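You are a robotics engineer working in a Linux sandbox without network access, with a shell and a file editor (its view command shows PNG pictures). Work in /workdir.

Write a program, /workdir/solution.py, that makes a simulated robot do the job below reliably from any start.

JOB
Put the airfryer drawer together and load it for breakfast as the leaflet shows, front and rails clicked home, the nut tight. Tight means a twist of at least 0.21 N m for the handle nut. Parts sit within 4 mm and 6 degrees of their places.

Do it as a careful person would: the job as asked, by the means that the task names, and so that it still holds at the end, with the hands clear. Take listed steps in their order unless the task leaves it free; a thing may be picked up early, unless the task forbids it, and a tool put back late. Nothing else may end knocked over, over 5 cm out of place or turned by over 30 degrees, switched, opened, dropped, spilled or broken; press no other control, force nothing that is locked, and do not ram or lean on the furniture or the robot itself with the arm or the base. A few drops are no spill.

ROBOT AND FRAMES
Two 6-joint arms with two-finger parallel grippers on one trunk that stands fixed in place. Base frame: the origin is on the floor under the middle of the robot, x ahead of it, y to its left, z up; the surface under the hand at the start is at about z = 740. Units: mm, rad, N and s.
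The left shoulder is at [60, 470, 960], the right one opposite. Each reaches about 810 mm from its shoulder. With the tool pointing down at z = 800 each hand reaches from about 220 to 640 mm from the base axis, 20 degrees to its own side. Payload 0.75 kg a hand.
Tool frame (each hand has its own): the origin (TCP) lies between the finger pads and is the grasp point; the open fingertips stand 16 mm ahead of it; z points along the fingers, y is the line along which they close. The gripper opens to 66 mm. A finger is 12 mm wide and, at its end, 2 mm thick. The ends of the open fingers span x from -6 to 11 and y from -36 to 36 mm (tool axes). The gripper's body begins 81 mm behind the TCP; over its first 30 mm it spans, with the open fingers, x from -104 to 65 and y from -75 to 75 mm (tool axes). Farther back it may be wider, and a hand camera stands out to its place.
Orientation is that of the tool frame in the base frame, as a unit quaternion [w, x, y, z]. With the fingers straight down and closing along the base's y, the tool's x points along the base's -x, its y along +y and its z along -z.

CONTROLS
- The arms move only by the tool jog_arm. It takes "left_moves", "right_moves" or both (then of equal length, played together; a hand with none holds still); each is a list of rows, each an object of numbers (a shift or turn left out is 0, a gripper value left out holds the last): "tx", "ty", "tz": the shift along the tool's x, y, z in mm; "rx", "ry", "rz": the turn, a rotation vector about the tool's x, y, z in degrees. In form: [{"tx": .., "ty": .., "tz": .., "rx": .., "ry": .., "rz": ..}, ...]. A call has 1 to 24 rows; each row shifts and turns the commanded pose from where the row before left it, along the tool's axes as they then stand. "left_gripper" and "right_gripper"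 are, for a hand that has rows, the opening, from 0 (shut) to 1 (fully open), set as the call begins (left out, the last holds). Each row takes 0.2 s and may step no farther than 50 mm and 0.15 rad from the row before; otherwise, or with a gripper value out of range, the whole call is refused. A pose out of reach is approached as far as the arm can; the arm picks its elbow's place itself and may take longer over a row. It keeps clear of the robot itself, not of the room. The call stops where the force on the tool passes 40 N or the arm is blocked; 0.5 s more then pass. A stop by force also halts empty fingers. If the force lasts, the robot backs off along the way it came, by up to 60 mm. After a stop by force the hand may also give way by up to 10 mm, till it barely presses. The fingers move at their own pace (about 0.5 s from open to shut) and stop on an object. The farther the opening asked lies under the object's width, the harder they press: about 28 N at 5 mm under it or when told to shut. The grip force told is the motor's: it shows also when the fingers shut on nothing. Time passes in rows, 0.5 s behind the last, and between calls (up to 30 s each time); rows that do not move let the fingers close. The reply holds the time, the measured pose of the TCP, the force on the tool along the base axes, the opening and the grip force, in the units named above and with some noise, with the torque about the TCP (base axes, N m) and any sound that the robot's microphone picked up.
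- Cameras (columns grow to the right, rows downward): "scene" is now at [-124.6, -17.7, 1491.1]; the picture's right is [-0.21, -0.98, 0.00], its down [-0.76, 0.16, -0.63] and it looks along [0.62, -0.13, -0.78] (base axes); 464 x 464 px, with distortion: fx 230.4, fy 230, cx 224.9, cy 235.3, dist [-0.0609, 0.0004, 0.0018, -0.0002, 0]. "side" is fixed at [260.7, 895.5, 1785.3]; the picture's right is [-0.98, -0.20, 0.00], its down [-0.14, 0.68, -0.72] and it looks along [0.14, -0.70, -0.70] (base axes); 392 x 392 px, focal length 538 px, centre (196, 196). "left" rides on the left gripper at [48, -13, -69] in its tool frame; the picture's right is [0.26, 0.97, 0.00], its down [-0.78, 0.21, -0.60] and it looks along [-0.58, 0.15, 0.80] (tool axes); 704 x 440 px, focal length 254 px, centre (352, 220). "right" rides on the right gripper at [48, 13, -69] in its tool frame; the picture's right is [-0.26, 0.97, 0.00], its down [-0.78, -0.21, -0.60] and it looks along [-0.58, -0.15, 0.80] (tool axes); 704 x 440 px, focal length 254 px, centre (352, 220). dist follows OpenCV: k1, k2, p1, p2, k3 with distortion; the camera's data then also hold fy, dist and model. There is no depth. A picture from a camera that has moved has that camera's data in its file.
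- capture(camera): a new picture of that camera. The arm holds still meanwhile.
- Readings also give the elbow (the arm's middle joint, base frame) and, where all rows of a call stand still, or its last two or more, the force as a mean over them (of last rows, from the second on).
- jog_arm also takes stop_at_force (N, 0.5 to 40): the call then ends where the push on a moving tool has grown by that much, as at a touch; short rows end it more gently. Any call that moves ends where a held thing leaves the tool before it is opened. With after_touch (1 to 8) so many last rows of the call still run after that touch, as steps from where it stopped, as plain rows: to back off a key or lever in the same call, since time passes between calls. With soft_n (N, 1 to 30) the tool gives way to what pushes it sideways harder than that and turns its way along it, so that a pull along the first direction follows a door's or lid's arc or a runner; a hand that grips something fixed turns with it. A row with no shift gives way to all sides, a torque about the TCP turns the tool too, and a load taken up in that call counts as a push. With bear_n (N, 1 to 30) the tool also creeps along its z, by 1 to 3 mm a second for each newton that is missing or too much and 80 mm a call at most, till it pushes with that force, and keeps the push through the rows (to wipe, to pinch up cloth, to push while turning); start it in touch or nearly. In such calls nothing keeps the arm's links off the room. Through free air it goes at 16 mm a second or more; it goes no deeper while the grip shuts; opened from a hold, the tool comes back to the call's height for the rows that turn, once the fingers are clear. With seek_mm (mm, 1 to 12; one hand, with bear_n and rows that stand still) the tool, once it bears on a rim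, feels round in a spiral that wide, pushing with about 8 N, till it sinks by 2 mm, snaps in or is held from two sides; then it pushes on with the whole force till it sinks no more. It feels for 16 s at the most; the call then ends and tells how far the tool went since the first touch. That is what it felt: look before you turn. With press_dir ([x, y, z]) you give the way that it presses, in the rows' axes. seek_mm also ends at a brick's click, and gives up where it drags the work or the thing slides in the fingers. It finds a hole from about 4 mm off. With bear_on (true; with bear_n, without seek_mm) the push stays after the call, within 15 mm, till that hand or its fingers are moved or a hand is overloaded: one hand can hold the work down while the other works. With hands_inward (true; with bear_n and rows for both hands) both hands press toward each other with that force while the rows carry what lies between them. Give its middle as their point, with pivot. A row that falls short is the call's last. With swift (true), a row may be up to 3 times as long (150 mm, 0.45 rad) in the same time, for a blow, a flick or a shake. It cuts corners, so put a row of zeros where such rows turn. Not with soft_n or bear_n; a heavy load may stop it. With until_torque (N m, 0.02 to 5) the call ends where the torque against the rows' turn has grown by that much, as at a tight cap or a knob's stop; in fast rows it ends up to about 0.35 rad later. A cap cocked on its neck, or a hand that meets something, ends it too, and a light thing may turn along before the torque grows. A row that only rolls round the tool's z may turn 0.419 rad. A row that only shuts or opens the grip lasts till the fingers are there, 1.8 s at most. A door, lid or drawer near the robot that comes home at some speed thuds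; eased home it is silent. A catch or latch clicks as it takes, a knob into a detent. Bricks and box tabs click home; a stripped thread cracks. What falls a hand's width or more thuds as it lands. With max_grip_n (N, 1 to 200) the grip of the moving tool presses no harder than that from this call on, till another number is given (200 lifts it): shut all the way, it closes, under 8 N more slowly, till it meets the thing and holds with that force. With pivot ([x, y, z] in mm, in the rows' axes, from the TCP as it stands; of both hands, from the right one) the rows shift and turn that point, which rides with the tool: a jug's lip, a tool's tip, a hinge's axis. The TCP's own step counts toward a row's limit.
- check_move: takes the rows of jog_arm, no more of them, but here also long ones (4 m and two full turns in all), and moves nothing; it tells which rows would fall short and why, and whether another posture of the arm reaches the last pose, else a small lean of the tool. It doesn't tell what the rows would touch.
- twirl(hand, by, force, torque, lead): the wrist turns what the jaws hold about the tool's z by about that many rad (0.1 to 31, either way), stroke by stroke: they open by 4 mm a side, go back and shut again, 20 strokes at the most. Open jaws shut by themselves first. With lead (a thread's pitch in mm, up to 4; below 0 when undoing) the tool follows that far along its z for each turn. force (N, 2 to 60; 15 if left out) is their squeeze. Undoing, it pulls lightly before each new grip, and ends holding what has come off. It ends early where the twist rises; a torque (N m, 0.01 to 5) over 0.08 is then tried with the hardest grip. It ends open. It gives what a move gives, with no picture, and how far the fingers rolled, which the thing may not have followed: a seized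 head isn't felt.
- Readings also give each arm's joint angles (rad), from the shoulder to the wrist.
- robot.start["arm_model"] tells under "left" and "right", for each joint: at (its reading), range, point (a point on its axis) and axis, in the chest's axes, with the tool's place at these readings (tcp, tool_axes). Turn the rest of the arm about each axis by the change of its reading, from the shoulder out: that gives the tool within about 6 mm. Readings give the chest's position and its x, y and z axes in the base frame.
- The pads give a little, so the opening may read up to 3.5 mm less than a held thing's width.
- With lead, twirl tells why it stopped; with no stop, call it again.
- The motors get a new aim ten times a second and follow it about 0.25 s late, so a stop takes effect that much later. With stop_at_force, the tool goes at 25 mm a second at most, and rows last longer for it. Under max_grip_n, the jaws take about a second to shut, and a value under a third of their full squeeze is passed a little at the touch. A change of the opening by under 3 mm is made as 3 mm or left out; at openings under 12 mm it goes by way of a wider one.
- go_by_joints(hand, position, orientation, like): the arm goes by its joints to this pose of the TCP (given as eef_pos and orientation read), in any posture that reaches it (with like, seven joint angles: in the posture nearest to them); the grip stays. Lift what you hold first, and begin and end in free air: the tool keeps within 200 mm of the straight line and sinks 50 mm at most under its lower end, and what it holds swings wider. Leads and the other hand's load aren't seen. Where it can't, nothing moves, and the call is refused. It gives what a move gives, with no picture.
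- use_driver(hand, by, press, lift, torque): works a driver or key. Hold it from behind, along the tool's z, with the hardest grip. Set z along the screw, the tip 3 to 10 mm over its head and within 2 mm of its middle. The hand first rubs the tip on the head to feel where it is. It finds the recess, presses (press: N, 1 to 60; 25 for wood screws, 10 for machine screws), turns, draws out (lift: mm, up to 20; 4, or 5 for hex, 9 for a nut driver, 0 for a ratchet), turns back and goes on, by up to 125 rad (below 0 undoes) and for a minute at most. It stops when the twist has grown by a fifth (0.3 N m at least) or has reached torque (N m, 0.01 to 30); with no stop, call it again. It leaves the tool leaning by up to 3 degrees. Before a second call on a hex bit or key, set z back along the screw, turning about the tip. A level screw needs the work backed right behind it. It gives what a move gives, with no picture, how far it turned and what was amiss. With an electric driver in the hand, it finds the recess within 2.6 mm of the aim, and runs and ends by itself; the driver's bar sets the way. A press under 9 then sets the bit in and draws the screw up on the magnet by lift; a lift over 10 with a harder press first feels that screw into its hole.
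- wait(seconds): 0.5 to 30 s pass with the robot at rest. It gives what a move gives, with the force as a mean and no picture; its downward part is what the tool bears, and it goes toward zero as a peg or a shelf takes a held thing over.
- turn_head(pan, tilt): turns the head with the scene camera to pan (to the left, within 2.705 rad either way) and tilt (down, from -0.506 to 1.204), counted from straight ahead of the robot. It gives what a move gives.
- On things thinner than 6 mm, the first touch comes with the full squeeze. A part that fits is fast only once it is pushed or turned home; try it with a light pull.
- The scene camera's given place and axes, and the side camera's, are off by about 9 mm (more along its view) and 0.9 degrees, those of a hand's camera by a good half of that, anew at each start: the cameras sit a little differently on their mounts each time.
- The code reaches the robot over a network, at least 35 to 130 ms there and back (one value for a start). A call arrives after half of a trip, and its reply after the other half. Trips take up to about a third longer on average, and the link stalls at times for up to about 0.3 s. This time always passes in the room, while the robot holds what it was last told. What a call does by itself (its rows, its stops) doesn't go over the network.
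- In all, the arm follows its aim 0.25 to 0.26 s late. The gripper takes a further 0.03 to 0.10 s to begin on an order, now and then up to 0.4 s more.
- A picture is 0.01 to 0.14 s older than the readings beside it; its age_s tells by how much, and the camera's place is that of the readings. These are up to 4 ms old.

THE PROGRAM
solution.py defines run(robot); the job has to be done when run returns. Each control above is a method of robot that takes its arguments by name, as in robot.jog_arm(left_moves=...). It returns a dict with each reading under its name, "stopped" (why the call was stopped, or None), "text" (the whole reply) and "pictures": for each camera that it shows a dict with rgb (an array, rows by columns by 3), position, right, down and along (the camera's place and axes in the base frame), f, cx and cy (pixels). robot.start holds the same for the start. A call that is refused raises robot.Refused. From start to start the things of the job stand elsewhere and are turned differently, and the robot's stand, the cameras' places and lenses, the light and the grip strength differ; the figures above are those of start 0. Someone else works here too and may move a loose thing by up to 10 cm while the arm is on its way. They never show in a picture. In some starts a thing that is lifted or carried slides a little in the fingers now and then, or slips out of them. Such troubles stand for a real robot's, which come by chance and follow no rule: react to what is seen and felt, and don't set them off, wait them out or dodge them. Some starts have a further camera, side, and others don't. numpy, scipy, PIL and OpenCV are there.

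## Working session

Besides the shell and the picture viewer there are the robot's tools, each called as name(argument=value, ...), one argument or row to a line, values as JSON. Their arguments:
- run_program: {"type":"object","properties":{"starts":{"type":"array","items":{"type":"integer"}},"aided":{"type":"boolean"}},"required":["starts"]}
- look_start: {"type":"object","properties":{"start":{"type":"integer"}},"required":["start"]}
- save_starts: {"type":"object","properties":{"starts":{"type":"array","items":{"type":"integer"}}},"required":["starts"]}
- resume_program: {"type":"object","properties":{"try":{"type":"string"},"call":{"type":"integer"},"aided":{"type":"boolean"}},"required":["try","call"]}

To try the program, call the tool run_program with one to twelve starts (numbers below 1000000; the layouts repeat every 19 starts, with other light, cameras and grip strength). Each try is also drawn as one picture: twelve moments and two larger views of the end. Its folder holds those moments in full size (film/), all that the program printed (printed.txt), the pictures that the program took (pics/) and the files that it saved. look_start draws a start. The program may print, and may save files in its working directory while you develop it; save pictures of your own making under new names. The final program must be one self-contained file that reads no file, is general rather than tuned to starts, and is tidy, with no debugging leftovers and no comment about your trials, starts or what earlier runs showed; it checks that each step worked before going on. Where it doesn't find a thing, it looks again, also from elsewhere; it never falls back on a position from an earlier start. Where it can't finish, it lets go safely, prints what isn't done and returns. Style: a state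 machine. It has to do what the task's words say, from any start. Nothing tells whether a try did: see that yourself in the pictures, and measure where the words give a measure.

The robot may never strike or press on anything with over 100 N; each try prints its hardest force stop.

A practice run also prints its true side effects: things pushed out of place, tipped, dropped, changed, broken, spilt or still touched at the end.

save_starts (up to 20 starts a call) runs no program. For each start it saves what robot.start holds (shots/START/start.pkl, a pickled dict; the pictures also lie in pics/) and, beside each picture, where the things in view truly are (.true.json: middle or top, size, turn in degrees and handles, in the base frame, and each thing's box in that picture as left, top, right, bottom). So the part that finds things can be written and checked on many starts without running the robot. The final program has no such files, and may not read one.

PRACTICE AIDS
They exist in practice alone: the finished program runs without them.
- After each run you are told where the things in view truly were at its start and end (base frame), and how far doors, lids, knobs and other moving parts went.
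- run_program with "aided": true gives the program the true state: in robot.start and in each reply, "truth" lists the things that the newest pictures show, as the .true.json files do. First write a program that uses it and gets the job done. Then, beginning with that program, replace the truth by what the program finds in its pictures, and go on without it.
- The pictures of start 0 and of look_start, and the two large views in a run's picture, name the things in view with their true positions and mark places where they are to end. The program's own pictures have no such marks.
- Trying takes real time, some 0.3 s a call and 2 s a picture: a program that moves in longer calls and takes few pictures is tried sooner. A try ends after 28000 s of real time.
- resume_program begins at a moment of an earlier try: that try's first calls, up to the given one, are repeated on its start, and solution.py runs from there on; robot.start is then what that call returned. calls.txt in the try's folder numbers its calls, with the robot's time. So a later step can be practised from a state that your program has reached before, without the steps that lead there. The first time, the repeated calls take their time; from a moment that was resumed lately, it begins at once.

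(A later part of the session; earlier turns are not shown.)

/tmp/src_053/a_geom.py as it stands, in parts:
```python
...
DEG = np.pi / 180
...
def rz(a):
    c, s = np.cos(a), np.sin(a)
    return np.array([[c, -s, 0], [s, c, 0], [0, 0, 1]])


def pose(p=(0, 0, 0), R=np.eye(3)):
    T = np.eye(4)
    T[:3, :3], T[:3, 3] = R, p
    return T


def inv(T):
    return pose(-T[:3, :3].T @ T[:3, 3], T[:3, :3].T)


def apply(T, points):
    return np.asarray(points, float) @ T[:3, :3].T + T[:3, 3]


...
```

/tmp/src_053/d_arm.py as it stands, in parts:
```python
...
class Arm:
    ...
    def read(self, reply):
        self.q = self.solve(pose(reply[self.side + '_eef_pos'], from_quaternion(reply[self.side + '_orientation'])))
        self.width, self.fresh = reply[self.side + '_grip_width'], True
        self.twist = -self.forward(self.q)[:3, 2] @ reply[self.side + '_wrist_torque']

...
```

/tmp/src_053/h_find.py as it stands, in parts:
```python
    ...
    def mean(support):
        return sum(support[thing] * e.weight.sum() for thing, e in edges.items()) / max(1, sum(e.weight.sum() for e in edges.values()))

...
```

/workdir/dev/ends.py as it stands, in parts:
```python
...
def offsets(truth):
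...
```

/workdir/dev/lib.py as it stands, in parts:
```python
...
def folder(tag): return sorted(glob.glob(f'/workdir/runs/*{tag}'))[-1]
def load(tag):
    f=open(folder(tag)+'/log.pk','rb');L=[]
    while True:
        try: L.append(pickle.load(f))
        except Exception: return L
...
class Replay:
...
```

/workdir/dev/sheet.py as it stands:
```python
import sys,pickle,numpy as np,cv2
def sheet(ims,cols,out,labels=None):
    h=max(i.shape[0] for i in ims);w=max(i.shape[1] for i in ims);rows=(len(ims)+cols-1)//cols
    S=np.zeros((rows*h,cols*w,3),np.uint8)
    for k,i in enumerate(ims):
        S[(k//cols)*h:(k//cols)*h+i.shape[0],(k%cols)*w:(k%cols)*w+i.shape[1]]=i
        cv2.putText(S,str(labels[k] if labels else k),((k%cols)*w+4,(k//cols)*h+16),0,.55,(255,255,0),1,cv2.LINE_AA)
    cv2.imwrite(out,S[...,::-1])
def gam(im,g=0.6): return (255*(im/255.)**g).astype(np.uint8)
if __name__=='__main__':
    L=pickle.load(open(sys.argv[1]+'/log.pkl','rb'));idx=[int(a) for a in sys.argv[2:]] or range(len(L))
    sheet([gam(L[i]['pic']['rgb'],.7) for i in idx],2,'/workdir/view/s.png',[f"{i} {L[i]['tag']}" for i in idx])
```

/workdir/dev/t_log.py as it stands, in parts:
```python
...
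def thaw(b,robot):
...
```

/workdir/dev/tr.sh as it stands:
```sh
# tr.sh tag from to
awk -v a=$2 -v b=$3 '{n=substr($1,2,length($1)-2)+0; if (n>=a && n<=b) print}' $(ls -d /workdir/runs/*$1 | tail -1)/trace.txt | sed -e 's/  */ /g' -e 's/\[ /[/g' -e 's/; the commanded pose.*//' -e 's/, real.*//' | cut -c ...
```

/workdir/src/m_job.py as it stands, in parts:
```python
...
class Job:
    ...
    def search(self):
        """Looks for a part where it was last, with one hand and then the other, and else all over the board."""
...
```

```bash
cd /workdir/dev; cat > tmp.py <<'E'
import glob,re,numpy as np,collections
big=[];cnt=collections.Counter()
for f in sorted(glob.glob('/workdir/runs/0[45]*/trace.txt')):
    tag=f.split('/')[-2]
    if tag[:3]<'044': continue
    part=None;prev=None
    for l in open(f):
        m=re.search(r'== fetch (.*?) cost',l)
        if m: part=m.group(1).split()[-1];prev=None;st='fetch';cnt[part]+=1
        m=re.search(r'== (\w+)',l)
        if m: st=m.group(1)
        if st=='drag': part=None
        m=re.search(r'closed \S+ \[(.*?)\] rot\[(.*?)\]',l) or re.search(r'grip \[(.*?)\] rot\[(.*?)\]',l)
        if m and part:
            v=np.array(m.group(1).split()+m.group(2).split(),float)
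            if prev is not None and st in('fetch','fit_in','set_down','hand_over') and (np.linalg.norm((v-prev)[:3])>3.5 or np.linalg.norm((v-prev)[3:])>7): big.append((part,tag,l.split()[0],st,np.round(v-prev,0)))
            prev=v
print(cnt)
for b in sorted(big,key=lambda b:b[0]): print(*b)
E
python3 tmp.py | cut -c1-120 | head -90
```

```text
Counter({'rail': 335, 'mould': 334, 'spit': 307, 'plate': 103, 'handle': 96, 'front': 92, 'nut': 80})
front 047_start305 [114] fit_in [-0.  0. -4.  3. -0.  0.]
handle 049_start314 [242] fetch [ 1.  2.  2. 10. -0.  0.]
handle 050_start409 [267] fetch [-0. -2.  2. -8.  0. -0.]
handle 053_start428 [205] fetch [ 0. -2.  3. -9.  0. -0.]
mould 048_start330 [59] set_down [ 0.  1.  6.  6.  9. -1.]
mould 050_start406 [52] fetch [ 0. -0.  4. -0. -0.  0.]
mould 053_start425 [48] fetch [ 1. -0.  4. -0.  0. -0.]
nut 049_start325 [329] fetch [ 0.  0. -4. -0. -2.  0.]
plate 050_start403 [666] fit_in [-0.  0. -4.  2.  1. -1.]
plate 052_start421 [729] fit_in [-2. -0. -7. -0. -0. -0.]
rail 045_start206 [194] set_down [-2. -1. -7. -1.  6. -0.]
rail 047_start302 [93] set_down [ 1.  0.  1.  4. -6. -2.]
rail 047_start305 [840] fit_in [-4. -0. 14.  0. -0.  0.]
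rail 048_start323 [970] fetch [ 0. -0.  0. -3.  8.  2.]
rail 049_start318 [968] fit_in [-1. -0. -6. -0.  1. -0.]
rail 049_start322 [43] fetch [ 2.  1. -3. -2.  4.  1.]
rail 050_start408 [110] hand_over [ 2. -1. -5.  0.  5. -1.]
rail 052_start413 [973] fetch [-1. -0.  4. -0.  2. -1.]
rail 052_start413 [1030] fetch [ 0. -0.  1. -3.  7.  2.]
rail 052_start414 [103] set_down [ 1. -0. -4.  0. -1.  0.]
rail 052_start416 [912] fit_in [-4.  0.  4.  0.  1. -0.]
rail 053_start427 [900] fetch [-2.  0. -6.  1.  2. -0.]
rail 053_start429 [1139] fetch [ 1.  0. -1. -2.  7.  2.]
rail 053_start429 [1146] fit_in [-0.  0. -0. -1. -7. -2.]
rail 053_start430 [47] fetch [-1. -1. -6. -3.  9.  2.]
rail 054_start429 [950] fetch [-0.  0.  0. -1.  8.  2.]
rail 054_start430 [812] fetch [-0.  0. -1. -3.  8.  2.]
rail 054_start430 [819] fit_in [ 0. -0. -4.  4. -6. -2.]
spit 049_start313 [1122] fit_in [ 1.  1.  1.  7. -1. -1.]
spit 049_start328 [1002] fit_in [ 1. -0. -6. -0.  1. -0.]
spit 050_start401 [1079] fit_in [-0. -0. -1.  1. -8. -0.]
spit 052_start422 [924] fit_in [-1.  0. -4. -0.  2. -0.]
```

```bash
cd /workdir/runs; grep -H '!!' 04[5-9]*/trace.txt 05[0-4]*/trace.txt | grep -i -E "front|release|push_home" | grep -v "no way\|rail" | sed 's/.trace.txt//' | cut -c1-170; grep -n "def pan_shape" -A16 ../src/c_parts.py; grep -n "Seat(" ../src/*.py | cut -c1-200
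```

```text
047_start302:[152] !! insert: the front does not come into line with its seat
048_start312:[234] !! fetch: the front is no longer before the fingers
048_start323:[267] !! push_home: the front did not click home
050_start403:[189] !! push_home: the front did not click home
050_start404:[131] !! fetch: the front is no longer before the fingers
052_start411:[156] !! insert: the front does not come into line with its seat
052_start413:[253] !! release: the right hand was stopped: stopped in row 3 (right hand): the force on the tool passed its limit at 40 N (the readings are from after the 
052_start419:[262] !! push_home: the front did not click home
053_start427:[227] !! recover: the front has left the fingers
053_start430:[170] !! insert: the front does not come into line with its seat
053_start432:[142] !! recover: the front has left the fingers
053_start434:[48] !! recover: the front has left the fingers
054_start426:[164] !! recover: the front has left the fingers
054_start437:[247] !! push_home: the front did not click home
054_start441:[140] !! recover: the front has left the fingers
054_start441:[212] !! push_home: the front did not click home
8:def pan_shape():
9-    s = Shape(4.).outline(np.vstack([round_rectangle(94.9 - k, 79.9 - k, 11.5 - k, z)
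10-                                     for k, z in ((5.5, 0), (1.6, 1.6), (0, 5.5), (0, 77.7))]), tone=-1)
11-    for k in (1, -1):
12-        s.block(box(-86.5, 86.5, k * 79.5, k * 77.5, 3, 77.6)).block(box(k * 94.5, k * 92.5, -71.5, 71.5, 3, 77.6))
13-        s.solid(box(105.5, 109.5, k * 28.2, k * 51.8, 9.8, 35.4))
14-        for j in (1, -1):
15-            s.block([(j * x, k * y, z) for x, y in ((94.5, 71.5), (91.5, 76.5), (86.5, 79.5), (86.5, 77.5), (92.5, 71.5))
16-                     for z in (3, 77.6)])
17-            s.block(box(j * 81.2, j * 84.6, k * 77, k * 80, 77.6, 83))
18-    return s.block(box(-92.5, 92.5, -77.5, 77.5, 2, 3)).solid(box(93, 118, -62, 62, 0, 9.8), tone=-1).done()
19-
20-
21-def front_shape():
22-    s = Shape(4.).solid(box(-9.8, 9.7, -84.95, 84.95, -.3, 83.9), tone=-1).solid(box(9, 37.5, -13.5, 13.5, 22.5, 44), tone=-1)
23-    s.solid(lathe((2.7, 44), (2.7, 74.3), x=26.4, n=12), crease=0)
24-    return s.mark([(10, y, z) for y, z in ((-80, 72), (80, 72), (80, 79), (-80, 79))], (1, 0, 0), tone=1).done()
../src/g_world.py:18:        self.front.seat = Seat(self.pan, (107.5, 0, 10), 25.4, 18., push=16., feel=4., aside=12.)
../src/g_world.py:19:        self.handle.seat = Seat(self.front, (26.4, 0, 45), 30., 4.5, feel=5., aside=10., over=10.)
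../src/g_world.py:20:        self.nut.seat = Seat(self.front, (26.4, 0, 69), 6.5, 3.7, feel=6., aside=10., over=10.)
../src/g_world.py:21:        self.plate.seat = Seat(self.pan, (0, 0, 3.6), 68., 6., play=2.)
../src/g_world.py:23:            mould.seat = Seat(self.plate, (x, y, 0), 15., 6.)
../src/g_world.py:25:            rail.seat = Seat(self.pan, (0, y, 65.6), 17.4, 8., push=19., feel=3.)
../src/g_world.py:27:            spit.seat = Seat(self.pan, (x, -.5, 83.3), 10., 4.5)
```

```bash
cd /workdir/dev; cat plates.py | head -30; grep -E "sits plate|sits .*mould|== (fetch|inspect|set_right)" ../runs/054_start439/trace.txt | sed -n '/fetch plate/,$p' | cut -c1-130
```

```text
import glob,re,sys
import numpy as np
out=[]
for run in sys.argv[2:]:
  for f in sorted(glob.glob(f'/workdir/runs/{run}*/trace.txt')):
    L=open(f).read().split('\n')
    for k,l in enumerate(L):
        m=re.search(r'sits '+sys.argv[1]+r' \[(.*?)\]',l)
        if not m: continue
        j=k
        while j>0 and '== release' not in L[j] and k-j<8: j-=1
        if '== release' not in L[j]: continue
        b=re.search(r'seat \[(.*?)\]',L[j-1]);s=[x for x in L[j-4:j] if 'sink' in x]
        if not b: continue
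        a,b=np.array(m[1].split(),float),np.array(b[1].split(),float)
        out.append((a,b))
        print(f.split('/')[-2][-3:],l.split(']')[0][1:],b[:2],a[:2],f'{np.hypot(*b[:2]):.1f} {np.hypot(*a[:2]):.1f} d {np.hypot(*(a-b)[:2]):.1f}',' '.join(s[0].split()[-3:]) if s else '')
A=np.array(out)[:,:,:2];print('rms before',np.sqrt((A[:,1]**2).sum(1).mean()),'after',np.sqrt((A[:,0]**2).sum(1).mean()),'diff',np.sqrt(((A[:,0]-A[:,1])**2).sum(1).mean()))
[667] == fetch plate cost 1.4 left lean 20 at [ 0.  0. 39.] final (1120 s, real 1116, cpu 108)
[717]   sits plate [0.8 0.4 0.7] rot[-0.1  0.3  0.1]
[717] == fetch teal mould cost 0.1 left lean 12 at [ -0.  -21.1  33. ] final (1192 s, real 1169, cpu 115)
[750]   sits teal mould [-1.3  0.5  2. ] rot[ 0.6  0.8 -0. ]
[750] == fetch teal mould cost 1.0 left lean 31 at [ 0.  21.1 33. ] final (1242 s, real 1207, cpu 119)
[802]   sits teal mould [-1.1  0.3  2.7] rot[ 0.1 -0.3  0. ]
[802] == fetch orange mould cost 1.0 left lean 31 at [ -0.  -21.1  33. ] final (1314 s, real 1273, cpu 128)
[853]   sits orange mould [-0.6 -0.5  2.4] rot[-0.  -1.3 -0. ]
[853] == fetch orange mould cost 0.1 left lean 12 at [ 0.  21.1 33. ] final (1384 s, real 1355, cpu 137)
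[882]   sits orange mould [-0.3 -0.3  2.4] rot[-0.7 -0.3  0. ]
[882] == fetch rail cost 0.9 left lean 30 at [ 0.  0. 11.] final (1425 s, real 1395, cpu 140)
[931] == fetch rail cost 0.1 right lean 0 at [ 0.  0. 11.] final (1499 s, real 1490, cpu 161)
[985] == fetch spit cost 1.0 right lean 20 at [0.  0.  0.5] final (1579 s, real 1583, cpu 175)
[1024] == set_right spit (1644 s, real 1646, cpu 181)
[1042] == fetch spit cost 0.2 right lean 10 at [0.  0.  0.5] final (1662 s, real 1682, cpu 186)
[1083] == set_right spit (1728 s, real 1745, cpu 193)
[1101] == fetch spit cost 0.1 right lean 10 at [0.  0.  0.5] final (1745 s, real 1780, cpu 197)
[1139] == set_right spit (1813 s, real 1857, cpu 211)
[1153] == set_right spit (1829 s, real 1890, cpu 217)
[1171] == fetch spit cost 0.1 right lean 10 at [0.  0.  0.5] final (1852 s, real 1930, cpu 225)
[1214] == inspect  (1919 s, real 2000, cpu 235)
[1218]   sits plate [2.3 1.2 0.7] rot[-0.2 -0.1  0.3]
[1218]   sits teal mould [-0.2  1.   0.9] rot[ 1.  -0.5  0.8]
[1218]   sits teal mould [ 0.1 -0.3  1.6] rot[-0.1 -0.7  0.1]
[1218]   sits orange mould [ 0.4 -0.   1.3] rot[ 0.7 -0.8  0.5]
[1218]   sits orange mould [ 0.3 -0.2  1.3] rot[-0.5 -0.3 -2.8]
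```

```bash
cd /workdir/dev; export OMP_NUM_THREADS=1 OPENBLAS_NUM_THREADS=1 PYTHONPATH=.:$PYTHONPATH
cat > ptrack.py <<'E'
from lib import *
def track_truth(tag,names=('crisper plate',),lo=0):
    L=load(tag);last=None;out=[]
    st={int(l.split(']')[0][1:]):l.split('==')[1].split('(')[0][:22] for l in open(folder(tag)+'/trace.txt') if '==' in l}
    for e in L:
        tr=e[3].get('truth') if e[1]=='capture' else None
        if not tr or e[0]<lo: continue
        pan=[t for t in tr if t['name']=='fryer pan'];pl=[t for t in tr if t['name']=='crisper plate']
        if not pan or not pl: continue
        P=pose(np.array(pan[0]['centre'])-[0,0,41],rz(pan[0]['yaw']*DEG))@pose((-11.5,0,0));c=apply(inv(P),pl[0]['centre'])
        if np.hypot(*c[:2])>10 or c[2]>32: continue
        key=(tuple(pan[0]['centre']),pan[0]['yaw'],tuple(pl[0]['centre']))
        if key!=last: print(e[0],st[max(k for k in st if k<e[0])],'pan',pan[0]['centre'],pan[0]['yaw'],pan[0]['tilt'],'plate',pl[0]['centre'],np.round(c[:2],1))
        last=key
for t in sys.argv[1:]: print(t);track_truth(t)
E
python3 ptrack.py 054_start439 054_start424 054_start444 | cut -c1-120
```

```text
054_start439
712  insert   pan [422.0, -28.0, 789.0] -66.0 0 plate [419.0, -18.0, 777.0] [1.1 1.3]
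799  insert   pan [422.0, -28.0, 789.0] -66.0 0 plate [420.0, -19.0, 777.0] [2.5 1.8]
853  check   pan [423.0, -28.0, 789.0] -66.0 0 plate [420.0, -20.0, 777.0] [3.  0.5]
882  check   pan [423.0, -28.0, 789.0] -66.0 0 plate [421.0, -21.0, 777.0] [4.3 1. ]
922  push_home   pan [422.0, -28.0, 789.0] -66.0 0 plate [421.0, -20.0, 777.0] [3.8 2.3]
926  push_home   pan [423.0, -28.0, 789.0] -66.0 0 plate [421.0, -20.0, 777.0] [3.4 1.4]
980  push_home   pan [423.0, -27.0, 789.0] -66.0 0 plate [421.0, -20.0, 777.0] [4.3 1. ]
1148  set_right spit  pan [423.0, -28.0, 789.0] -66.0 0 plate [421.0, -20.0, 777.0] [3.4 1.4]
1152  set_right spit  pan [423.0, -27.0, 789.0] -66.0 0 plate [421.0, -20.0, 777.0] [4.3 1. ]
1157  set_right spit  pan [423.0, -28.0, 789.0] -66.0 0 plate [421.0, -20.0, 777.0] [3.4 1.4]
1210  insert   pan [423.0, -27.0, 789.0] -66.0 0 plate [421.0, -20.0, 777.0] [4.3 1. ]
054_start424
632  insert   pan [434.0, -70.0, 789.0] -53.0 0 plate [428.0, -62.0, 777.0] [1.5 0. ]
637  set_right plate  pan [434.0, -70.0, 789.0] -53.0 0 plate [428.0, -61.0, 780.0] [0.7 0.6]
642  set_right plate  pan [434.0, -70.0, 789.0] -53.0 0 plate [428.0, -62.0, 777.0] [1.5 0. ]
645  set_right plate  pan [434.0, -70.0, 789.0] -53.0 0 plate [428.0, -60.0, 778.0] [-0.1  1.2]
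655  set_right plate  pan [434.0, -70.0, 789.0] -53.0 0 plate [428.0, -62.0, 777.0] [1.5 0. ]
660  set_right plate  pan [434.0, -70.0, 789.0] -53.0 0 plate [426.0, -61.0, 777.0] [-0.5 -1. ]
665  set_right plate  pan [434.0, -70.0, 789.0] -53.0 0 plate [428.0, -61.0, 780.0] [0.7 0.6]
670  set_right plate  pan [434.0, -70.0, 789.0] -53.0 0 plate [428.0, -61.0, 777.0] [0.7 0.6]
745  check   pan [434.0, -70.0, 789.0] -53.0 0 plate [428.0, -62.0, 777.0] [1.5 0. ]
784  check   pan [434.0, -70.0, 789.0] -53.0 0 plate [428.0, -61.0, 777.0] [0.7 0.6]
822  insert   pan [434.0, -70.0, 789.0] -53.0 0 plate [428.0, -62.0, 777.0] [1.5 0. ]
825  check   pan [434.0, -70.0, 789.0] -53.0 0 plate [429.0, -62.0, 777.0] [2.1 0.8]
844  set_right plate  pan [434.0, -70.0, 789.0] -53.0 0 plate [430.0, -62.0, 778.0] [2.7 1.6]
847  set_right plate  pan [434.0, -70.0, 789.0] -53.0 0 plate [430.0, -62.0, 777.0] [2.7 1.6]
910  push_home   pan [438.0, -73.0, 789.0] -55.0 0 plate [434.0, -64.0, 777.0] [1.8 1.9]
961  check   pan [438.0, -73.0, 789.0] -55.0 0 plate [435.0, -64.0, 777.0] [2.4 2.7]
054_start444
680  insert   pan [404.0, -66.0, 789.0] -93.0 0 plate [406.0, -55.0, 777.0] [0.4 1.4]
684  set_right plate  pan [404.0, -66.0, 789.0] -93.0 0 plate [405.0, -54.0, 777.0] [-0.5  0.4]
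688  set_right plate  pan [404.0, -66.0, 789.0] -93.0 0 plate [405.0, -55.0, 777.0] [0.5 0.4]
693  set_right plate  pan [404.0, -66.0, 789.0] -93.0 0 plate [405.0, -55.0, 779.0] [0.5 0.4]
698  set_right plate  pan [404.0, -66.0, 789.0] -93.0 0 plate [405.0, -53.0, 779.0] [-1.5  0.3]
702  set_right plate  pan [404.0, -66.0, 789.0] -93.0 0 plate [405.0, -54.0, 777.0] [-0.5  0.4]
769  insert   pan [404.0, -66.0, 789.0] -93.0 0 plate [406.0, -56.0, 777.0] [1.4 1.5]
772  check   pan [404.0, -66.0, 789.0] -93.0 0 plate [407.0, -56.0, 777.0] [1.4 2.5]
811  check   pan [404.0, -66.0, 789.0] -93.0 0 plate [406.0, -56.0, 777.0] [1.4 1.5]
881  push_home   pan [405.0, -66.0, 789.0] -94.0 0 plate [408.0, -56.0, 777.0] [1.3 2.3]
936  push_home   pan [406.0, -66.0, 789.0] -94.0 0 plate [409.0, -56.0, 777.0] [1.3 2.3]
1116  check   pan [406.0, -67.0, 789.0] -94.0 0 plate [409.0, -56.0, 777.0] [0.3 2.2]
1156  insert   pan [406.0, -66.0, 789.0] -94.0 0 plate [409.0, -56.0, 777.0] [1.3 2.3]
```

```bash
cd /workdir/dev; export OMP_NUM_THREADS=1 OPENBLAS_NUM_THREADS=1 PYTHONPATH=.:$PYTHONPATH
grep -n "def plate_shape" -A22 ../src/c_parts.py; grep -n "class Seat" -A42 ../src/e_world.py; cat ends.py | head -30
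```

```text
40:def plate_shape():
41-    s = Shape(4.).solid(box(-88.05, 88.05, -73.1, 73.1, 12, 15)).solid(box(-4.1, 4.1, -14.3, 14.3, 15, 49.8), tone=-1)
42-    for i, j in itertools.product((1, -1), repeat=2):
43-        s.mark(ring(21.5, 15, 45 * i, 36.1 * j)).block(box(78 * i, 82 * i, 63 * j, 67 * j, 0, 12))
44-    return s.done()
45-
46-
47-def mould_shape():
48-    s = Shape(3.).solid(lathe((19.7, 0), (20.45, 20)), seam=20).solid(lathe((20.45, 20), (23.9, 39.4)), seam=20)
49-    return s.mark(ring(21., 39.5)).done()
50-
51-
52-def rail_shape():
53-    s = Shape(3.).solid(box(-80, 80, -5.3, 5.3, 0, 16))
54-    for a, b in zip((None, -60, -20, 20, 60), (-60, -20, 20, 60, None)):
55-        side = [(-80, 16), (-80, 26)] if a is None else [(a + 3, 16), (a + 3, 21), (a + 7, 26)]
56-        side += [(80, 16), (80, 26)] if b is None else [(b - 3, 16), (b - 3, 21), (b - 7, 26)]
57-        s.solid([(x, y, z) for x, z in side for y in (-1.9, 1.9)])
58-    return s.done()
59-
60-
61-def spit_shape():
62-    """Unlike the other parts, a spit has its origin in the middle of its sausage. Its axis is y."""
188:class Seat:
189-    """Where a part belongs on its base, how far above that place it first meets the base, and under which height it
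190-    has found its way in.
191-
192-    Some parts are pushed home with a force, and for some the hand may feel about for the way in. Before it is
193-    lined up, a part waits a little aside of its entry, and over it."""
194-
195-    def __init__(self, base, place, entry, caught, push=0., feel=0., aside=0., over=22., play=1.2):
196-        self.base, self.local = base, pose(place)
197-        self.entry, self.caught, self.push, self.feel = entry, caught, push, feel
198-        self.waiting, self.play, self.costs = pose((aside, 0, entry + over)), play, None
199-
200-    @property
201-    def T(self):
202-        return self.base.T @ self.local
203-
204-    @property
205-    def goal(self):
206-        """The place once the base is exactly in its own."""
207-        return self.base.seat.goal @ self.local if self.base.seat else self.T
208-
209-    def offset(self, part):
210-        return inv(self.T) @ part.T
211-
212-    def height(self, part):
213-        return self.offset(part)[2, 3]
214-
215-    def on(self, pan_pose):
216-        return (self.base.seat.on(pan_pose) if self.base.seat else pan_pose) @ self.local
"""ends.py run : true end offsets by part, and the program's own"""
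from lib import *
np.set_printoptions(precision=1)
def offsets(truth):
    pan=[t for t in truth if t['name']=='fryer pan'][0];items=[]
    P=pose(np.array(pan['centre'])-[0,0,41],rz(pan['yaw']*DEG))@pose((-11.5,0,0))
    for t in truth:
        if t['name'] in PLACES:
            c=apply(inv(P),t['centre']);p=min(PLACES[t['name']],key=lambda p:np.linalg.norm(c-p[:3]))
            items.append((t['name'].split()[-1],p,c,0 if p[3] is None else wrap(t['yaw']-pan['yaw'],p[3] or 360)))
    fixed=[i for i in items if i[0] in('front','rail','nut') and np.linalg.norm(i[2]-i[1][:3])<5]
    A=np.array([i[1][:2] for i in fixed]+[(11.5,0)],float);B=np.array([i[2][:2] for i in fixed]+[(11.5,0)])
    a,b=A-A.mean(0),B-B.mean(0);th=np.sum(a[:,0]*b[:,1]-a[:,1]*b[:,0])/max(np.sum(a*a),1);Rz=rz(-th)[:2,:2]
    return [(n,np.r_[Rz@(c[:2]-B.mean(0))+A.mean(0)-p[:2],c[2]-p[2]],y-th/DEG) for n,p,c,y in items]
if __name__=='__main__':
  for d in sorted(glob.glob(f'/workdir/runs/{sys.argv[1]}*/log.pk')):
    tag=d.split('/')[-2];L=load(tag);tr=L[-1][3].get('truth')
    if not tr or L[-1][0]<900: continue
    O=offsets(tr);w=thaw(open(folder(tag)+'/state_end.pk','rb').read(),Replay.__new__(Replay).__class__(tag)).world
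    g=lambda n:[o for o in O if o[0]==n]
    own=lambda p:(inv(p.seat.goal)@p.T)[:2,3]
    print(tag[-3:],'plate',*[f'{o[1][:2]}y{o[2]:.0f}' for o in g('plate')],'own',own(w.plate),'moulds',np.mean([o[1][:2] for o in g('mould')],0),f"max {max(np.linalg.norm(o[1]) for o in g('mould')):.1f}",'own',np.mean([own(m) for m in w.moulds],0),
      'handle',*[f'{np.linalg.norm(o[1]):.1f}y{o[2]:.1f}' for o in g('handle')],f'own {yaw_of(w.handle.local)/DEG:.1f}','spit y',np.array([o[1][1] for o in g('spit')]),'own',np.array([own(s)[1] for s in w.spits]).mean().round(1))
```

```bash
cd /workdir/dev; export OMP_NUM_THREADS=1 OPENBLAS_NUM_THREADS=1 PYTHONPATH=.:$PYTHONPATH
cat > pend.py <<'E'
from ends import *
rows=[]
for run in sys.argv[1:]:
  for d in sorted(glob.glob(f'/workdir/runs/{run}*/log.pk')):
    tag=d.split('/')[-2];R=Replay(tag);L=R.log;tr=L[-1][3].get('truth')
    if not tr or L[-1][0]<900: continue
    try: O=offsets(tr);w=thaw(open(folder(tag)+'/state_end.pk','rb').read(),R).world
    except Exception as e: print(tag,e);continue
    g=lambda n:[o for o in O if o[0]==n]
    own=lambda p:(inv(p.seat.goal)@p.T)[:2,3]
    if len(g('mould'))<4 or not g('plate'): continue
    tm=np.mean([o[1][:2] for o in g('mould')],0);om=np.mean([own(m) for m in w.moulds],0)
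    rows.append(np.r_[g('plate')[0][1][:2],own(w.plate),tm,om,max(np.linalg.norm(o[1]) for o in g('mould'))])
    print(tag[:3],tag[-3:],rows[-1][:2],rows[-1][2:4],'moulds',tm,om,f'{rows[-1][-1]:.1f}')
A=np.array(rows);print('mean',A.mean(0));print('std',A.std(0));print('err plate',(A[:,2:4]-A[:,:2]).mean(0),(A[:,2:4]-A[:,:2]).std(0),'moulds',(A[:,6:8]-A[:,4:6]).mean(0),(A[:,6:8]-A[:,4:6]).std(0))
print('slope',np.sum(A[:,2:4]*A[:,:2])/np.sum(A[:,:2]**2),np.sum(A[:,6:8]*A[:,4:6])/np.sum(A[:,4:6]**2))
E
python3 pend.py 049 050 052 053 054 2>&1 | tr -s ' ' | cut -c1-100
```

```text
049 313 [0.2 1.9] [0.7 1.8] moulds [0.4 1.9] [0.8 2.2] 2.4
049 314 [ 1. -1.1] [ 1.5 -1.1] moulds [ 1.4 -0.8] [ 2. -1.2] 2.0
049 316 [-1.8 1.5] [-1.7 1. ] moulds [-1.8 1. ] [-1.8 1.1] 2.7
049 317 [1.7 0.4] [-0.1 0. ] moulds [1.4 0.6] [0.2 0.1] 2.5
049 318 [0.9 0.9] [-0.1 0.4] moulds [0.9 0.9] [0.3 0.4] 1.8
049 319 [-2.3 -0.4] [-2.1 0.3] moulds [-2.2 0.1] [-2.2 0.2] 2.6
049 321 [-0.1 1.8] [0.6 1.7] moulds [0.4 1.9] [0.4 2. ] 2.7
049 322 [-3.1 1.2] [-2.1 0.8] moulds [-3.5 1.1] [-2.3 1. ] 3.9
049 324 [-2.2 1.1] [-1.9 1.3] moulds [-2.3 0.9] [-1.8 1.1] 3.0
049 325 [ 1.4 -1.9] [ 1. -1.5] moulds [ 2.1 -1.5] [ 1.2 -1.4] 2.8
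049 326 [0. 2.] [-0.4 1.7] moulds [-0.5 2.2] [-0.4 1.8] 2.7
049 328 [-1.3 1.5] [-0.8 1.1] moulds [-1.1 1.2] [-0.7 1.2] 2.3
050 401 [2.9 1.1] [1.5 0.9] moulds [2.7 0.7] [1.5 1.2] 3.2
050 402 [ 0.9 -0.1] [-0.2 -0. ] moulds [ 1. -0.3] [-0.1 -0. ] 1.5
050 403 [ 1. -0.6] [ 0.7 -0.6] moulds [ 1.4 -0.5] [ 1.4 -0.5] 2.3
050 405 [0.3 1. ] [0.4 0.7] moulds [0.1 0.7] [0.7 0.8] 1.3
050 406 [ 1.3 -1.6] [ 1.6 -1.9] moulds [ 1.8 -1.6] [ 1.6 -2. ] 2.7
050 407 [2. 0.8] [1.8 0.6] moulds [1.5 0.7] [1.8 0.4] 2.1
050 408 [-0.4 0.3] [-0.9 0.1] moulds [-0.9 -0.1] [-1. 0.4] 1.7
050 409 [0.4 0.5] [0.9 0.5] moulds [0.6 0.4] [1.2 0.5] 1.3
050 410 [-0.9 0.6] [-1.2 0.6] moulds [-1.5 1. ] [-1. 0.7] 2.2
050 415 [ 1.1 -0.9] [ 1.4 -1. ] moulds [ 1.3 -1.3] [ 1.8 -1.3] 2.2
052 400 [ 1.5 -0.4] [ 1.4 -0.4] moulds [ 1.5 -0.4] [ 1.4 -0.4] 2.0
052 411 [-1.2 1.7] [-0.9 1.7] moulds [-1.2 1.7] [-0.8 2. ] 2.6
052 412 [1.5 1.3] [1.1 1.2] moulds [1.4 1.8] [1.7 1.2] 2.7
052 413 [ 1.8 -0.1] [ 1.8 -0.1] moulds [2. 0.1] [1.9 0.1] 2.4
052 414 [ 1.8 -0. ] [ 1.1 -0.2] moulds [1.4 0.4] [ 1.1 -0.1] 1.8
052 416 [1.9 0.4] [ 1.5 -0.8] moulds [1.2 0.4] [ 1.7 -0.5] 1.9
052 417 [-2.3 2.3] [-0.9 1.7] moulds [-2. 2.3] [-0.8 1.6] 3.4
052 418 [-0.7 0.1] [-1.4 -0.3] moulds [-0.9 -0.4] [-1.2 -0.1] 1.2
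052 419 [1. 0.6] [1.1 0.7] moulds [1.1 1.1] [1.5 0.9] 1.8
052 420 [ 0.7 -0.3] [ 1.3 -0.1] moulds [ 0.5 -0. ] [1.4 0.1] 1.1
052 421 [0.4 1.2] [0.6 0.3] moulds [0.8 0.5] [0.9 0.3] 1.1
052 422 [1.5 1.4] [1.2 1.2] moulds [1.5 1.4] [1.4 1.3] 2.3
053 423 [-1.6 0.9] [-1.5 0. ] moulds [-1.6 0.9] [-1.5 0.1] 2.2
053 424 [0.1 0.3] [-1.1 0.5] moulds [-0.1 0.3] [-1.2 0.3] 1.1
053 425 [ 1.4 -0. ] [1.1 0.2] moulds [1.7 0.2] [1.8 0.5] 2.1
053 427 [0.1 1.6] [0.4 1.1] moulds [0.1 1.6] [0.5 1.2] 1.9
053 428 [ 1.8 -0.2] [ 1. -0.4] moulds [ 1.4 -0.5] [ 1.6 -0.5] 2.6
053 429 [-0.7 0.9] [-0.8 0.3] moulds [-0.5 0.4] [-0.7 0.5] 1.1
053 431 [1.6 1.6] [1.6 1.5] moulds [1.4 1.9] [1.9 1.6] 3.0
053 432 [1.6 1.7] [0.3 0.5] moulds [1.8 1. ] [0.9 0.6] 2.4
053 434 [-2. -0.4] [-1.5 -0.6] moulds [-1.3 -0.6] [-1.7 -1. ] 1.8
053 436 [-0.5 2. ] [-0.9 1.6] moulds [-1.1 1.6] [-0.8 1.6] 2.3
054 424 [2.6 2.4] [2.4 1.1] moulds [2.9 1.9] [2.7 1.3] 4.0
054 429 [0.7 0.8] [-0.2 0.3] moulds [0.5 0.5] [ 0. -0.1] 2.4
054 430 [-1.9 0.4] [-1.4 0.6] moulds [-1.6 0.5] [-1.2 0.9] 2.1
054 437 [ 2.6 -1.1] [ 2.1 -0.9] moulds [ 2.3 -0.7] [ 2.5 -0.9] 3.5
054 439 [4.1 1. ] [2.3 1.2] moulds [4.3 1.5] [2.5 1.3] 5.3
054 441 [2. 0.7] [1.7 0. ] moulds [2.2 1.2] [2.1 0.5] 2.8
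054 442 [-0.5 1.5] [-0. 1.4] moulds [-0. 1.3] [0.1 1.4] 2.3
054 444 [0.9 2.5] [0.2 1.6] moulds [1.1 2.5] [0.3 1.6] 3.5
054 448 [-1.6 0.4] [-1.4 0.3] moulds [-0.9 0.4] [-1.1 0.6] 1.6
054 451 [0.3 0.8] [0.6 0.7] moulds [0.8 0.6] [1.1 0.4] 1.6
054 453 [-1.2 -0.8] [-1.2 -0.2] moulds [-1.1 -0.5] [-1.6 -0.2] 1.7
mean [0.4 0.6 0.2 0.4 0.4 0.6 0.4 0.5 2.3]
std [1.5 1. 1.3 0.9 1.5 1. 1.4 0.9 0.8]
err plate [-0.2 -0.2] [0.6 0.4] moulds [-0. -0.1] [0.6 0.4]
slope 0.7427638933365663 0.8424413824691317
```

```bash
cd /workdir/dev; sh tr.sh 054_start424 815 850 230; sh tr.sh 054_start437 855 925 200 | cut -c1-200; cat ../src/f_sight.py | sed -n '95,222p'
```

```text
[821] sink 17:1.4,-0.7,2.3 14:-0.6,-0.2,1.4 11:-0.9,-0.7,0.4 7:0.8,0.7,0.5 4:0.3,-0.3,-0.2 1:-0.1,0.2,1.0 -2:0.5,0.2,3.1 -5:1.3,0.4,5.7
[822] look l pan:0.63/34 mould:0.79/6 seat [1.9 -4. -0.4] rot[-0.1 -1.4 0.8] grip [0.3 -0.8 1. ] rot[-1.7 -1.6 0.7] w3.5
[822] == release (1437 s
[824] == check (1442 s
[825] look l pan:0.51/84 plate:0.76/52 mould:0.67/43 mould:0.71/53 
[825] sits orange mould [0.4 -0.9 1.1] rot[-1. -0.8 0. ]
[825] == fetch plate cost 0.1 right lean 10 at [0. 0. 39.] final (1442 s
[829] look r pan:0.46/53 front:0.68/41 plate:0.79/105 mould:0.73/26 mould:0.67/49 mould:0.80/30 mould:0.67/39 
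[831] look r pan:0.62/30 plate:0.74/115 mould:0.70/72 mould:0.63/47 
[839] closed 9.8 [0.1 -0. -0.6] rot[-0. 0. -0.]
[840] look r plate:0.73/98 mould:0.72/86 mould:0.62/59 seat [-0.1 -1.4 0.4] rot[0.2 -0.1 0.9] grip [-0. 0.1 -0.2] rot[-0.1 0.3 -0. ] w9.8
[840] == set_right plate (1473 s
[844] look r plate:0.67/98 mould:0.73/86 mould:0.65/59 seat [0.3 0.1 1. ] rot[0.4 0. 0.2] grip [-0.3 0.2 -0.5] rot[-0.1 0.9 0.3] w9.8
[846] sink -2:0.2,-0.8,2.2 -5:0.2,-0.7,5.3
[847] look r plate:0.71/98 mould:0.74/86 mould:0.66/59 seat [0.5 -0.3 0.6] rot[-0.1 -0. -0. ] grip [-0. 0.3 0. ] rot[-0.1 0.9 0.1] w9.8
[847] == release (1481 s
[849] == check (1486 s
[850] look r pan:0.67/53 front:0.84/27 plate:0.79/110 mould:0.75/58 mould:0.80/33 mould:0.74/43 
[850] sits plate [2.6 0.6 0.8] rot[-0.1 0.3 0. ]
[850] == fetch rail cost 0.9 left lean 30 at [0. 0. 11.] final (1486 s
[857] look r board:0.84/49 plate:0.84/29 seat [-1.5 -1.8 1.4] rot[-0.3 0.2 -0. ]
[858] look l plate:0.74/116 seat [-2.7 -2.1 1.4] rot[-0.4 0.4 -0.2] grip [-1.3 0.2 -1.1] rot[0.6 -0.1 0.1] w29.5
[862] look r board:0.84/49 plate:0.83/31 seat [1. -0.5 4.1] rot[0.1 0. 0.2]
[863] look l plate:0.73/116 seat [0.6 -1.2 4.2] rot[-0. -0.3 -0. ] grip [-1.3 0.2 -1.1] rot[0.6 -0.1 0.1] w29.5
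[866] sink 1:1.7,-1.4,1.8 -2:1.0,-1.2,2.8 -5:1.5,-1.4,4.9
[867] look l plate:0.74/116 seat [-2.7 -0.8 0.3] rot[0.2 -0.5 -0.2] grip [-1.2 0.2 -1.1] rot[0.7 -0.5 0.1] w29.5
[868] look r board:0.84/49 plate:0.84/27 seat [2.3 -0.7 -0. ] rot[0.3 -0.4 -0.2]
[868] == set_right plate (1400 s
[872] look r board:0.84/49 plate:0.84/30 seat [0.8 1. 1.6] rot[0.2 -0.1 -0.1]
[873] look l plate:0.72/96 seat [-2.3 13.7 -2.2] rot[-0.3 -2.9 -0.4] grip [-1.2 0.2 -1.2] rot[0.7 -0.3 0.1] w29.5
[878] look r board:0.84/50 plate:0.58/34 seat [-1.9 -0.6 2.8] rot[0.2 0.7 -0.1]
[879] look l plate:0.71/116 seat [1. -3. 3.8] rot[0.3 1.9 -0.1] grip [-1.2 0.2 -1.2] rot[0.8 -0.6 0. ] w29.5
[882] sink 1:0.6,-1.9,2.6 -2:0.8,-1.1,1.6 -5:1.0,-1.2,4.5
[883] look l plate:0.74/115 seat [-1.9 -0.6 -0.5] rot[0. -0.9 -0.1] grip [-1.2 0.2 -1.2] rot[0.6 -0.4 -0. ] w29.5
[884] look r board:0.84/49 plate:0.83/27 seat [3.1 -0.8 -0.8] rot[0.2 -0.8 -0.2]
[884] == release (1416 s
[886] == check (1421 s
[887] look r board:0.83/50 pan:0.80/33 front:0.84/28 plate:0.83/67 
[888] look l pan:0.76/50 front:0.80/38 plate:0.80/133 
[888] !! check: the plate does not sit in its place
[888] sits plate [2.9 -2. 0.2] rot[0.2 0.1 0.2]
[888] == recover (1421 s
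[888] == fetch plate cost 0.2 right lean 0 at [0. 0. 39.] final (1421 s
[894] look r board:0.85/30 pan:0.70/49 front:0.85/33 plate:0.82/142 
[896] look r pan:0.77/29 plate:0.81/146 
[900] closed 9.5 [-0.7 0. -0.2] rot[0. -0.5 -0. ]
[901] look r plate:0.79/124 seat [3.9 -1.5 0.3] rot[-0.1 -0. 0.2] grip [-0.2 0. -0.4] rot[-0. -0.6 0. ] w9.5
[901] == set_right plate (1447 s
[905] look r plate:0.80/125 seat [0.9 -0.1 0.9] rot[-0.1 0.1 0.2] grip [-0.3 -0. -0.4] rot[-0.1 -0.6 -0. ] w9.5
[907] sink -2:0.1,1.7,2.8 -5:0.2,1.9,5.4
[908] look r plate:0.80/125 seat [1.5 1.4 0.5] rot[-0.1 -0. -0.1] grip [-0.2 -0. -0.4] rot[-0.2 -1. 0.1] w9.5
[908] == set_right plate (1454 s
[912] look r plate:0.80/125 seat [2.1 -1.4 1. ] rot[-0.3 -0.1 -0. ] grip [-0.2 -0. -0.4] rot[-0.1 -1. 0. ] w9.5
[914] look r plate:0.80/125 seat [0.9 0.7 1.1] rot[0.2 0. -0.3] grip [-0.2 -0. -0.4] rot[-0.1 -1.1 0. ] w9.5
[916] sink -2:0.1,0.5,3.1 -5:0.0,0.7,5.3
[917] look r plate:0.81/125 seat [1.1 0.6 0.7] rot[-0.2 -0. -0.2] grip [-0.1 -0. -0.4] rot[-0.1 -1.5 -0.2] w9.5
[917] == release (1463 s
[919] == check (1466 s
[920] look r board:0.83/30 pan:0.72/49 plate:0.83/149 
[920] sits plate [0.1 -0.7 0.2] rot[-0. 0.5 -0.1]
[920] == fetch teal mould cost 0.5 left lean 6 at [-5.5 -20.4 33. ] final (1466 s
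[924] look l board:0.77/49 mould:0.59/56 mould:0.64/42 

    def match(self, edges, poses, blur):
        """How well edges lie on the picture's own, for each of many poses of their frame in the camera's."""
        scores = []
        for T in np.array_split(poses.astype(np.float32), len(poses) // 2000 + 1):
            turn = T[:, :3, :3].transpose(0, 2, 1)
            X = edges.point.astype(np.float32) @ turn + T[:, None, :3, 3]
            across = np.cross(X, edges.along.astype(np.float32) @ turn)
            across *= np.sign(np.sum(across * (edges.out.astype(np.float32) @ turn), -1, keepdims=True))
            way = np.round(np.arctan2(across[..., 1], across[..., 0]) * BINS / (2 * np.pi)).astype(int)
            layer = np.where(edges.tone == 0, BINS + way % BINS, (way + (edges.tone > 0) * (BINS // 2)) % BINS)
            uv = self.project(X)
            pixel = np.clip(uv + .5, 0, self.size - 1).astype(int)
            near = np.exp(-.5 * np.square(self.gaps[layer, pixel[..., 1], pixel[..., 0]] / blur))
            scores.append(np.where(self.free(uv), near, .35) @ edges.weight / edges.weight.sum())
        return np.concatenate(scores)


class Edges:
    """Samples of edges in some frame: each one's point, direction, way out of the part, tone and weight."""

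    def __init__(self, point, along, out, tone, weight):
        self.point, self.along, self.out, self.tone, self.weight = point, along, out, tone, weight

    def __len__(self):
        return len(self.point)

    def pick(self, chosen):
        return Edges(self.point[chosen], self.along[chosen], self.out[chosen], self.tone[chosen], self.weight[chosen])

    def thinned(self, most):
        """At most so many samples of equal weight."""
        total = np.cumsum(self.weight)
        if len(self) <= most:
            return self
        few = self.pick(np.searchsorted(total, (np.arange(most) + .5) / most * total[-1]))
        few.weight = np.full(most, total[-1] / most)
        return few

    def moved(self, T):
        return Edges(apply(T, self.point), self.along @ T[:3, :3].T, self.out @ T[:3, :3].T, self.tone, self.weight)

    @staticmethod
    def joined(many):
        return Edges(*(np.concatenate([getattr(e, key) for e in many]) for key in ('point', 'along', 'out', 'tone', 'weight')))


def edges_of(shape, eye, focal):
    """The edges that a shape shows to an eye in its frame, weighted by their length in pixels."""
    view = eye - shape.point
    first, second = np.sum(unit(view) * shape.n1, 1), np.sum(unit(view) * shape.n2, 1)
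    mark = shape.sharp < 0
    crease = (first > 0) & (second > 0) & (shape.sharp > 0)
    pixels = focal * shape.length * np.linalg.norm(np.cross(unit(view), shape.along), axis=1) / np.linalg.norm(view, axis=1)
    edges = Edges(shape.point, shape.along, shape.n1 * ~mark[:, None] + shape.n2, np.where(crease, 0, shape.tone),
                  np.where(crease, shape.sharp, 1) * shape.weight * np.minimum(pixels, 8) / 8)
    edges = edges.pick(np.where(mark, first > .15, crease | (first * second < 0)))
    return edges.pick(~shape.hides(eye, edges.point))


def finger_edges(width, eye):
    """The edges of both fingers in the tool's frame, but for the inner ones of a finger that turns its face away."""
    rows = []
    for k in (1, -1):
        for n, (a, b, out) in enumerate(FINGER_EDGES):
            if n == 2 or k * eye[1] < width / 2 - 8:
                for t in np.linspace(.04, .96, 5 if n == 0 else 14):
                    rows.append(np.r_[(a + (b - a) * t + [0, width / 2, 0]) * [1, k, 1], unit(b - a) * [1, k, 1], out])
    rows = np.array(rows)
    return Edges(rows[:, :3], rows[:, 3:6], rows[:, 6:], np.full(len(rows), -1), np.ones(len(rows)))


class Trace:
    """The edges of one frame in one picture, as the filter now has them, and the picture's edges beside them."""

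    def __init__(self, picture, frame, edges, reach=0):
        C, room = picture.camera.T, edges.moved(frame.T)
        X = apply(inv(C), room.point)
        uv = picture.project(X)
        along = unit(picture.project(X + .1 * room.along @ C[:3, :3]) - uv)
        normal = along[:, ::-1] * [-1, 1]
        normal *= np.sign(np.sum(normal * (picture.project(X + .1 * room.out @ C[:3, :3]) - uv), 1) + 1e-12)[:, None]
        slope = picture.focal[0] / X[:, 2:] * np.c_[normal, -np.sum(normal * X[:, :2], 1) / X[:, 2]] @ C[:3, :3].T
        self.J, self.weight = np.c_[slope, np.cross(room.point - CENTRE, slope)], edges.weight
        self.G = frame.motion() - picture.camera.motion()
        if reach:
            self.place, self.clear = picture.edges_across(uv, normal, edges.tone, reach)

    def doubt(self, P):
        """By how many pixels the edges may be off."""
        return np.sqrt(np.average(np.sum(self.J @ (self.G @ P @ self.G.T) * self.J, 1), weights=self.weight))

    def pull(self, shift, blur):
        """Where the picture's edges draw each sample from the given shift, and how surely."""
        off = self.place - shift[:, None]
        near = self.clear * np.exp(-.5 * np.square(off / blur))
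        total = near.sum(1)
        return shift + (near * off).sum(1) / (total + 1e-9), total / (total + .15)


def fit(known, picture, edges, start=None, doubt=None):
    """Updates the filter so that the edges of some frames lie on the picture's; tells what share of each does."""
    prior, frames = known.x.copy(), list(edges)
    if start is not None:
        known.x = start.copy()
    blurs = np.array([np.clip(doubt or Trace(picture, f, edges[f]).doubt(known.P), 1.2, 7) for f in frames])
    while True:
        traces = [Trace(picture, f, edges[f], int(2.5 * b + 1.5)) for f, b in zip(frames, blurs)]
        G = np.vstack([t.G for t in traces])
        cross = known.P @ G.T
        S, linear, shift = G @ cross, G @ (known.x - prior), np.zeros(len(G))
        for _ in range(4):
            H, b, support = np.zeros((len(G), len(G))), np.zeros(len(G)), {}
            for k, (frame, trace, blur) in enumerate(zip(frames, traces, blurs)):
                own = slice(6 * k, 6 * k + 6)
                target, sure = trace.pull(trace.J @ shift[own], blur)
                support[frame] = float(np.average(sure, weights=trace.weight))
                weight = sure * trace.weight / blur ** 2 / (1 + trace.weight.sum() / 150)
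                H[own, own], b[own] = trace.J.T @ (trace.J * weight[:, None]), trace.J.T @ (weight * target)
            gain = np.linalg.inv(np.eye(len(G)) + H @ S)
            change = cross @ (gain @ (b + H @ linear))
            shift = G @ change - linear
        known.x = prior + change
        if blurs.max() <= .8:
            P = known.P - cross @ gain @ H @ cross.T
            known.P = (P + P.T) / 2
            return support
        blurs = np.maximum(blurs * .72, .8)
```

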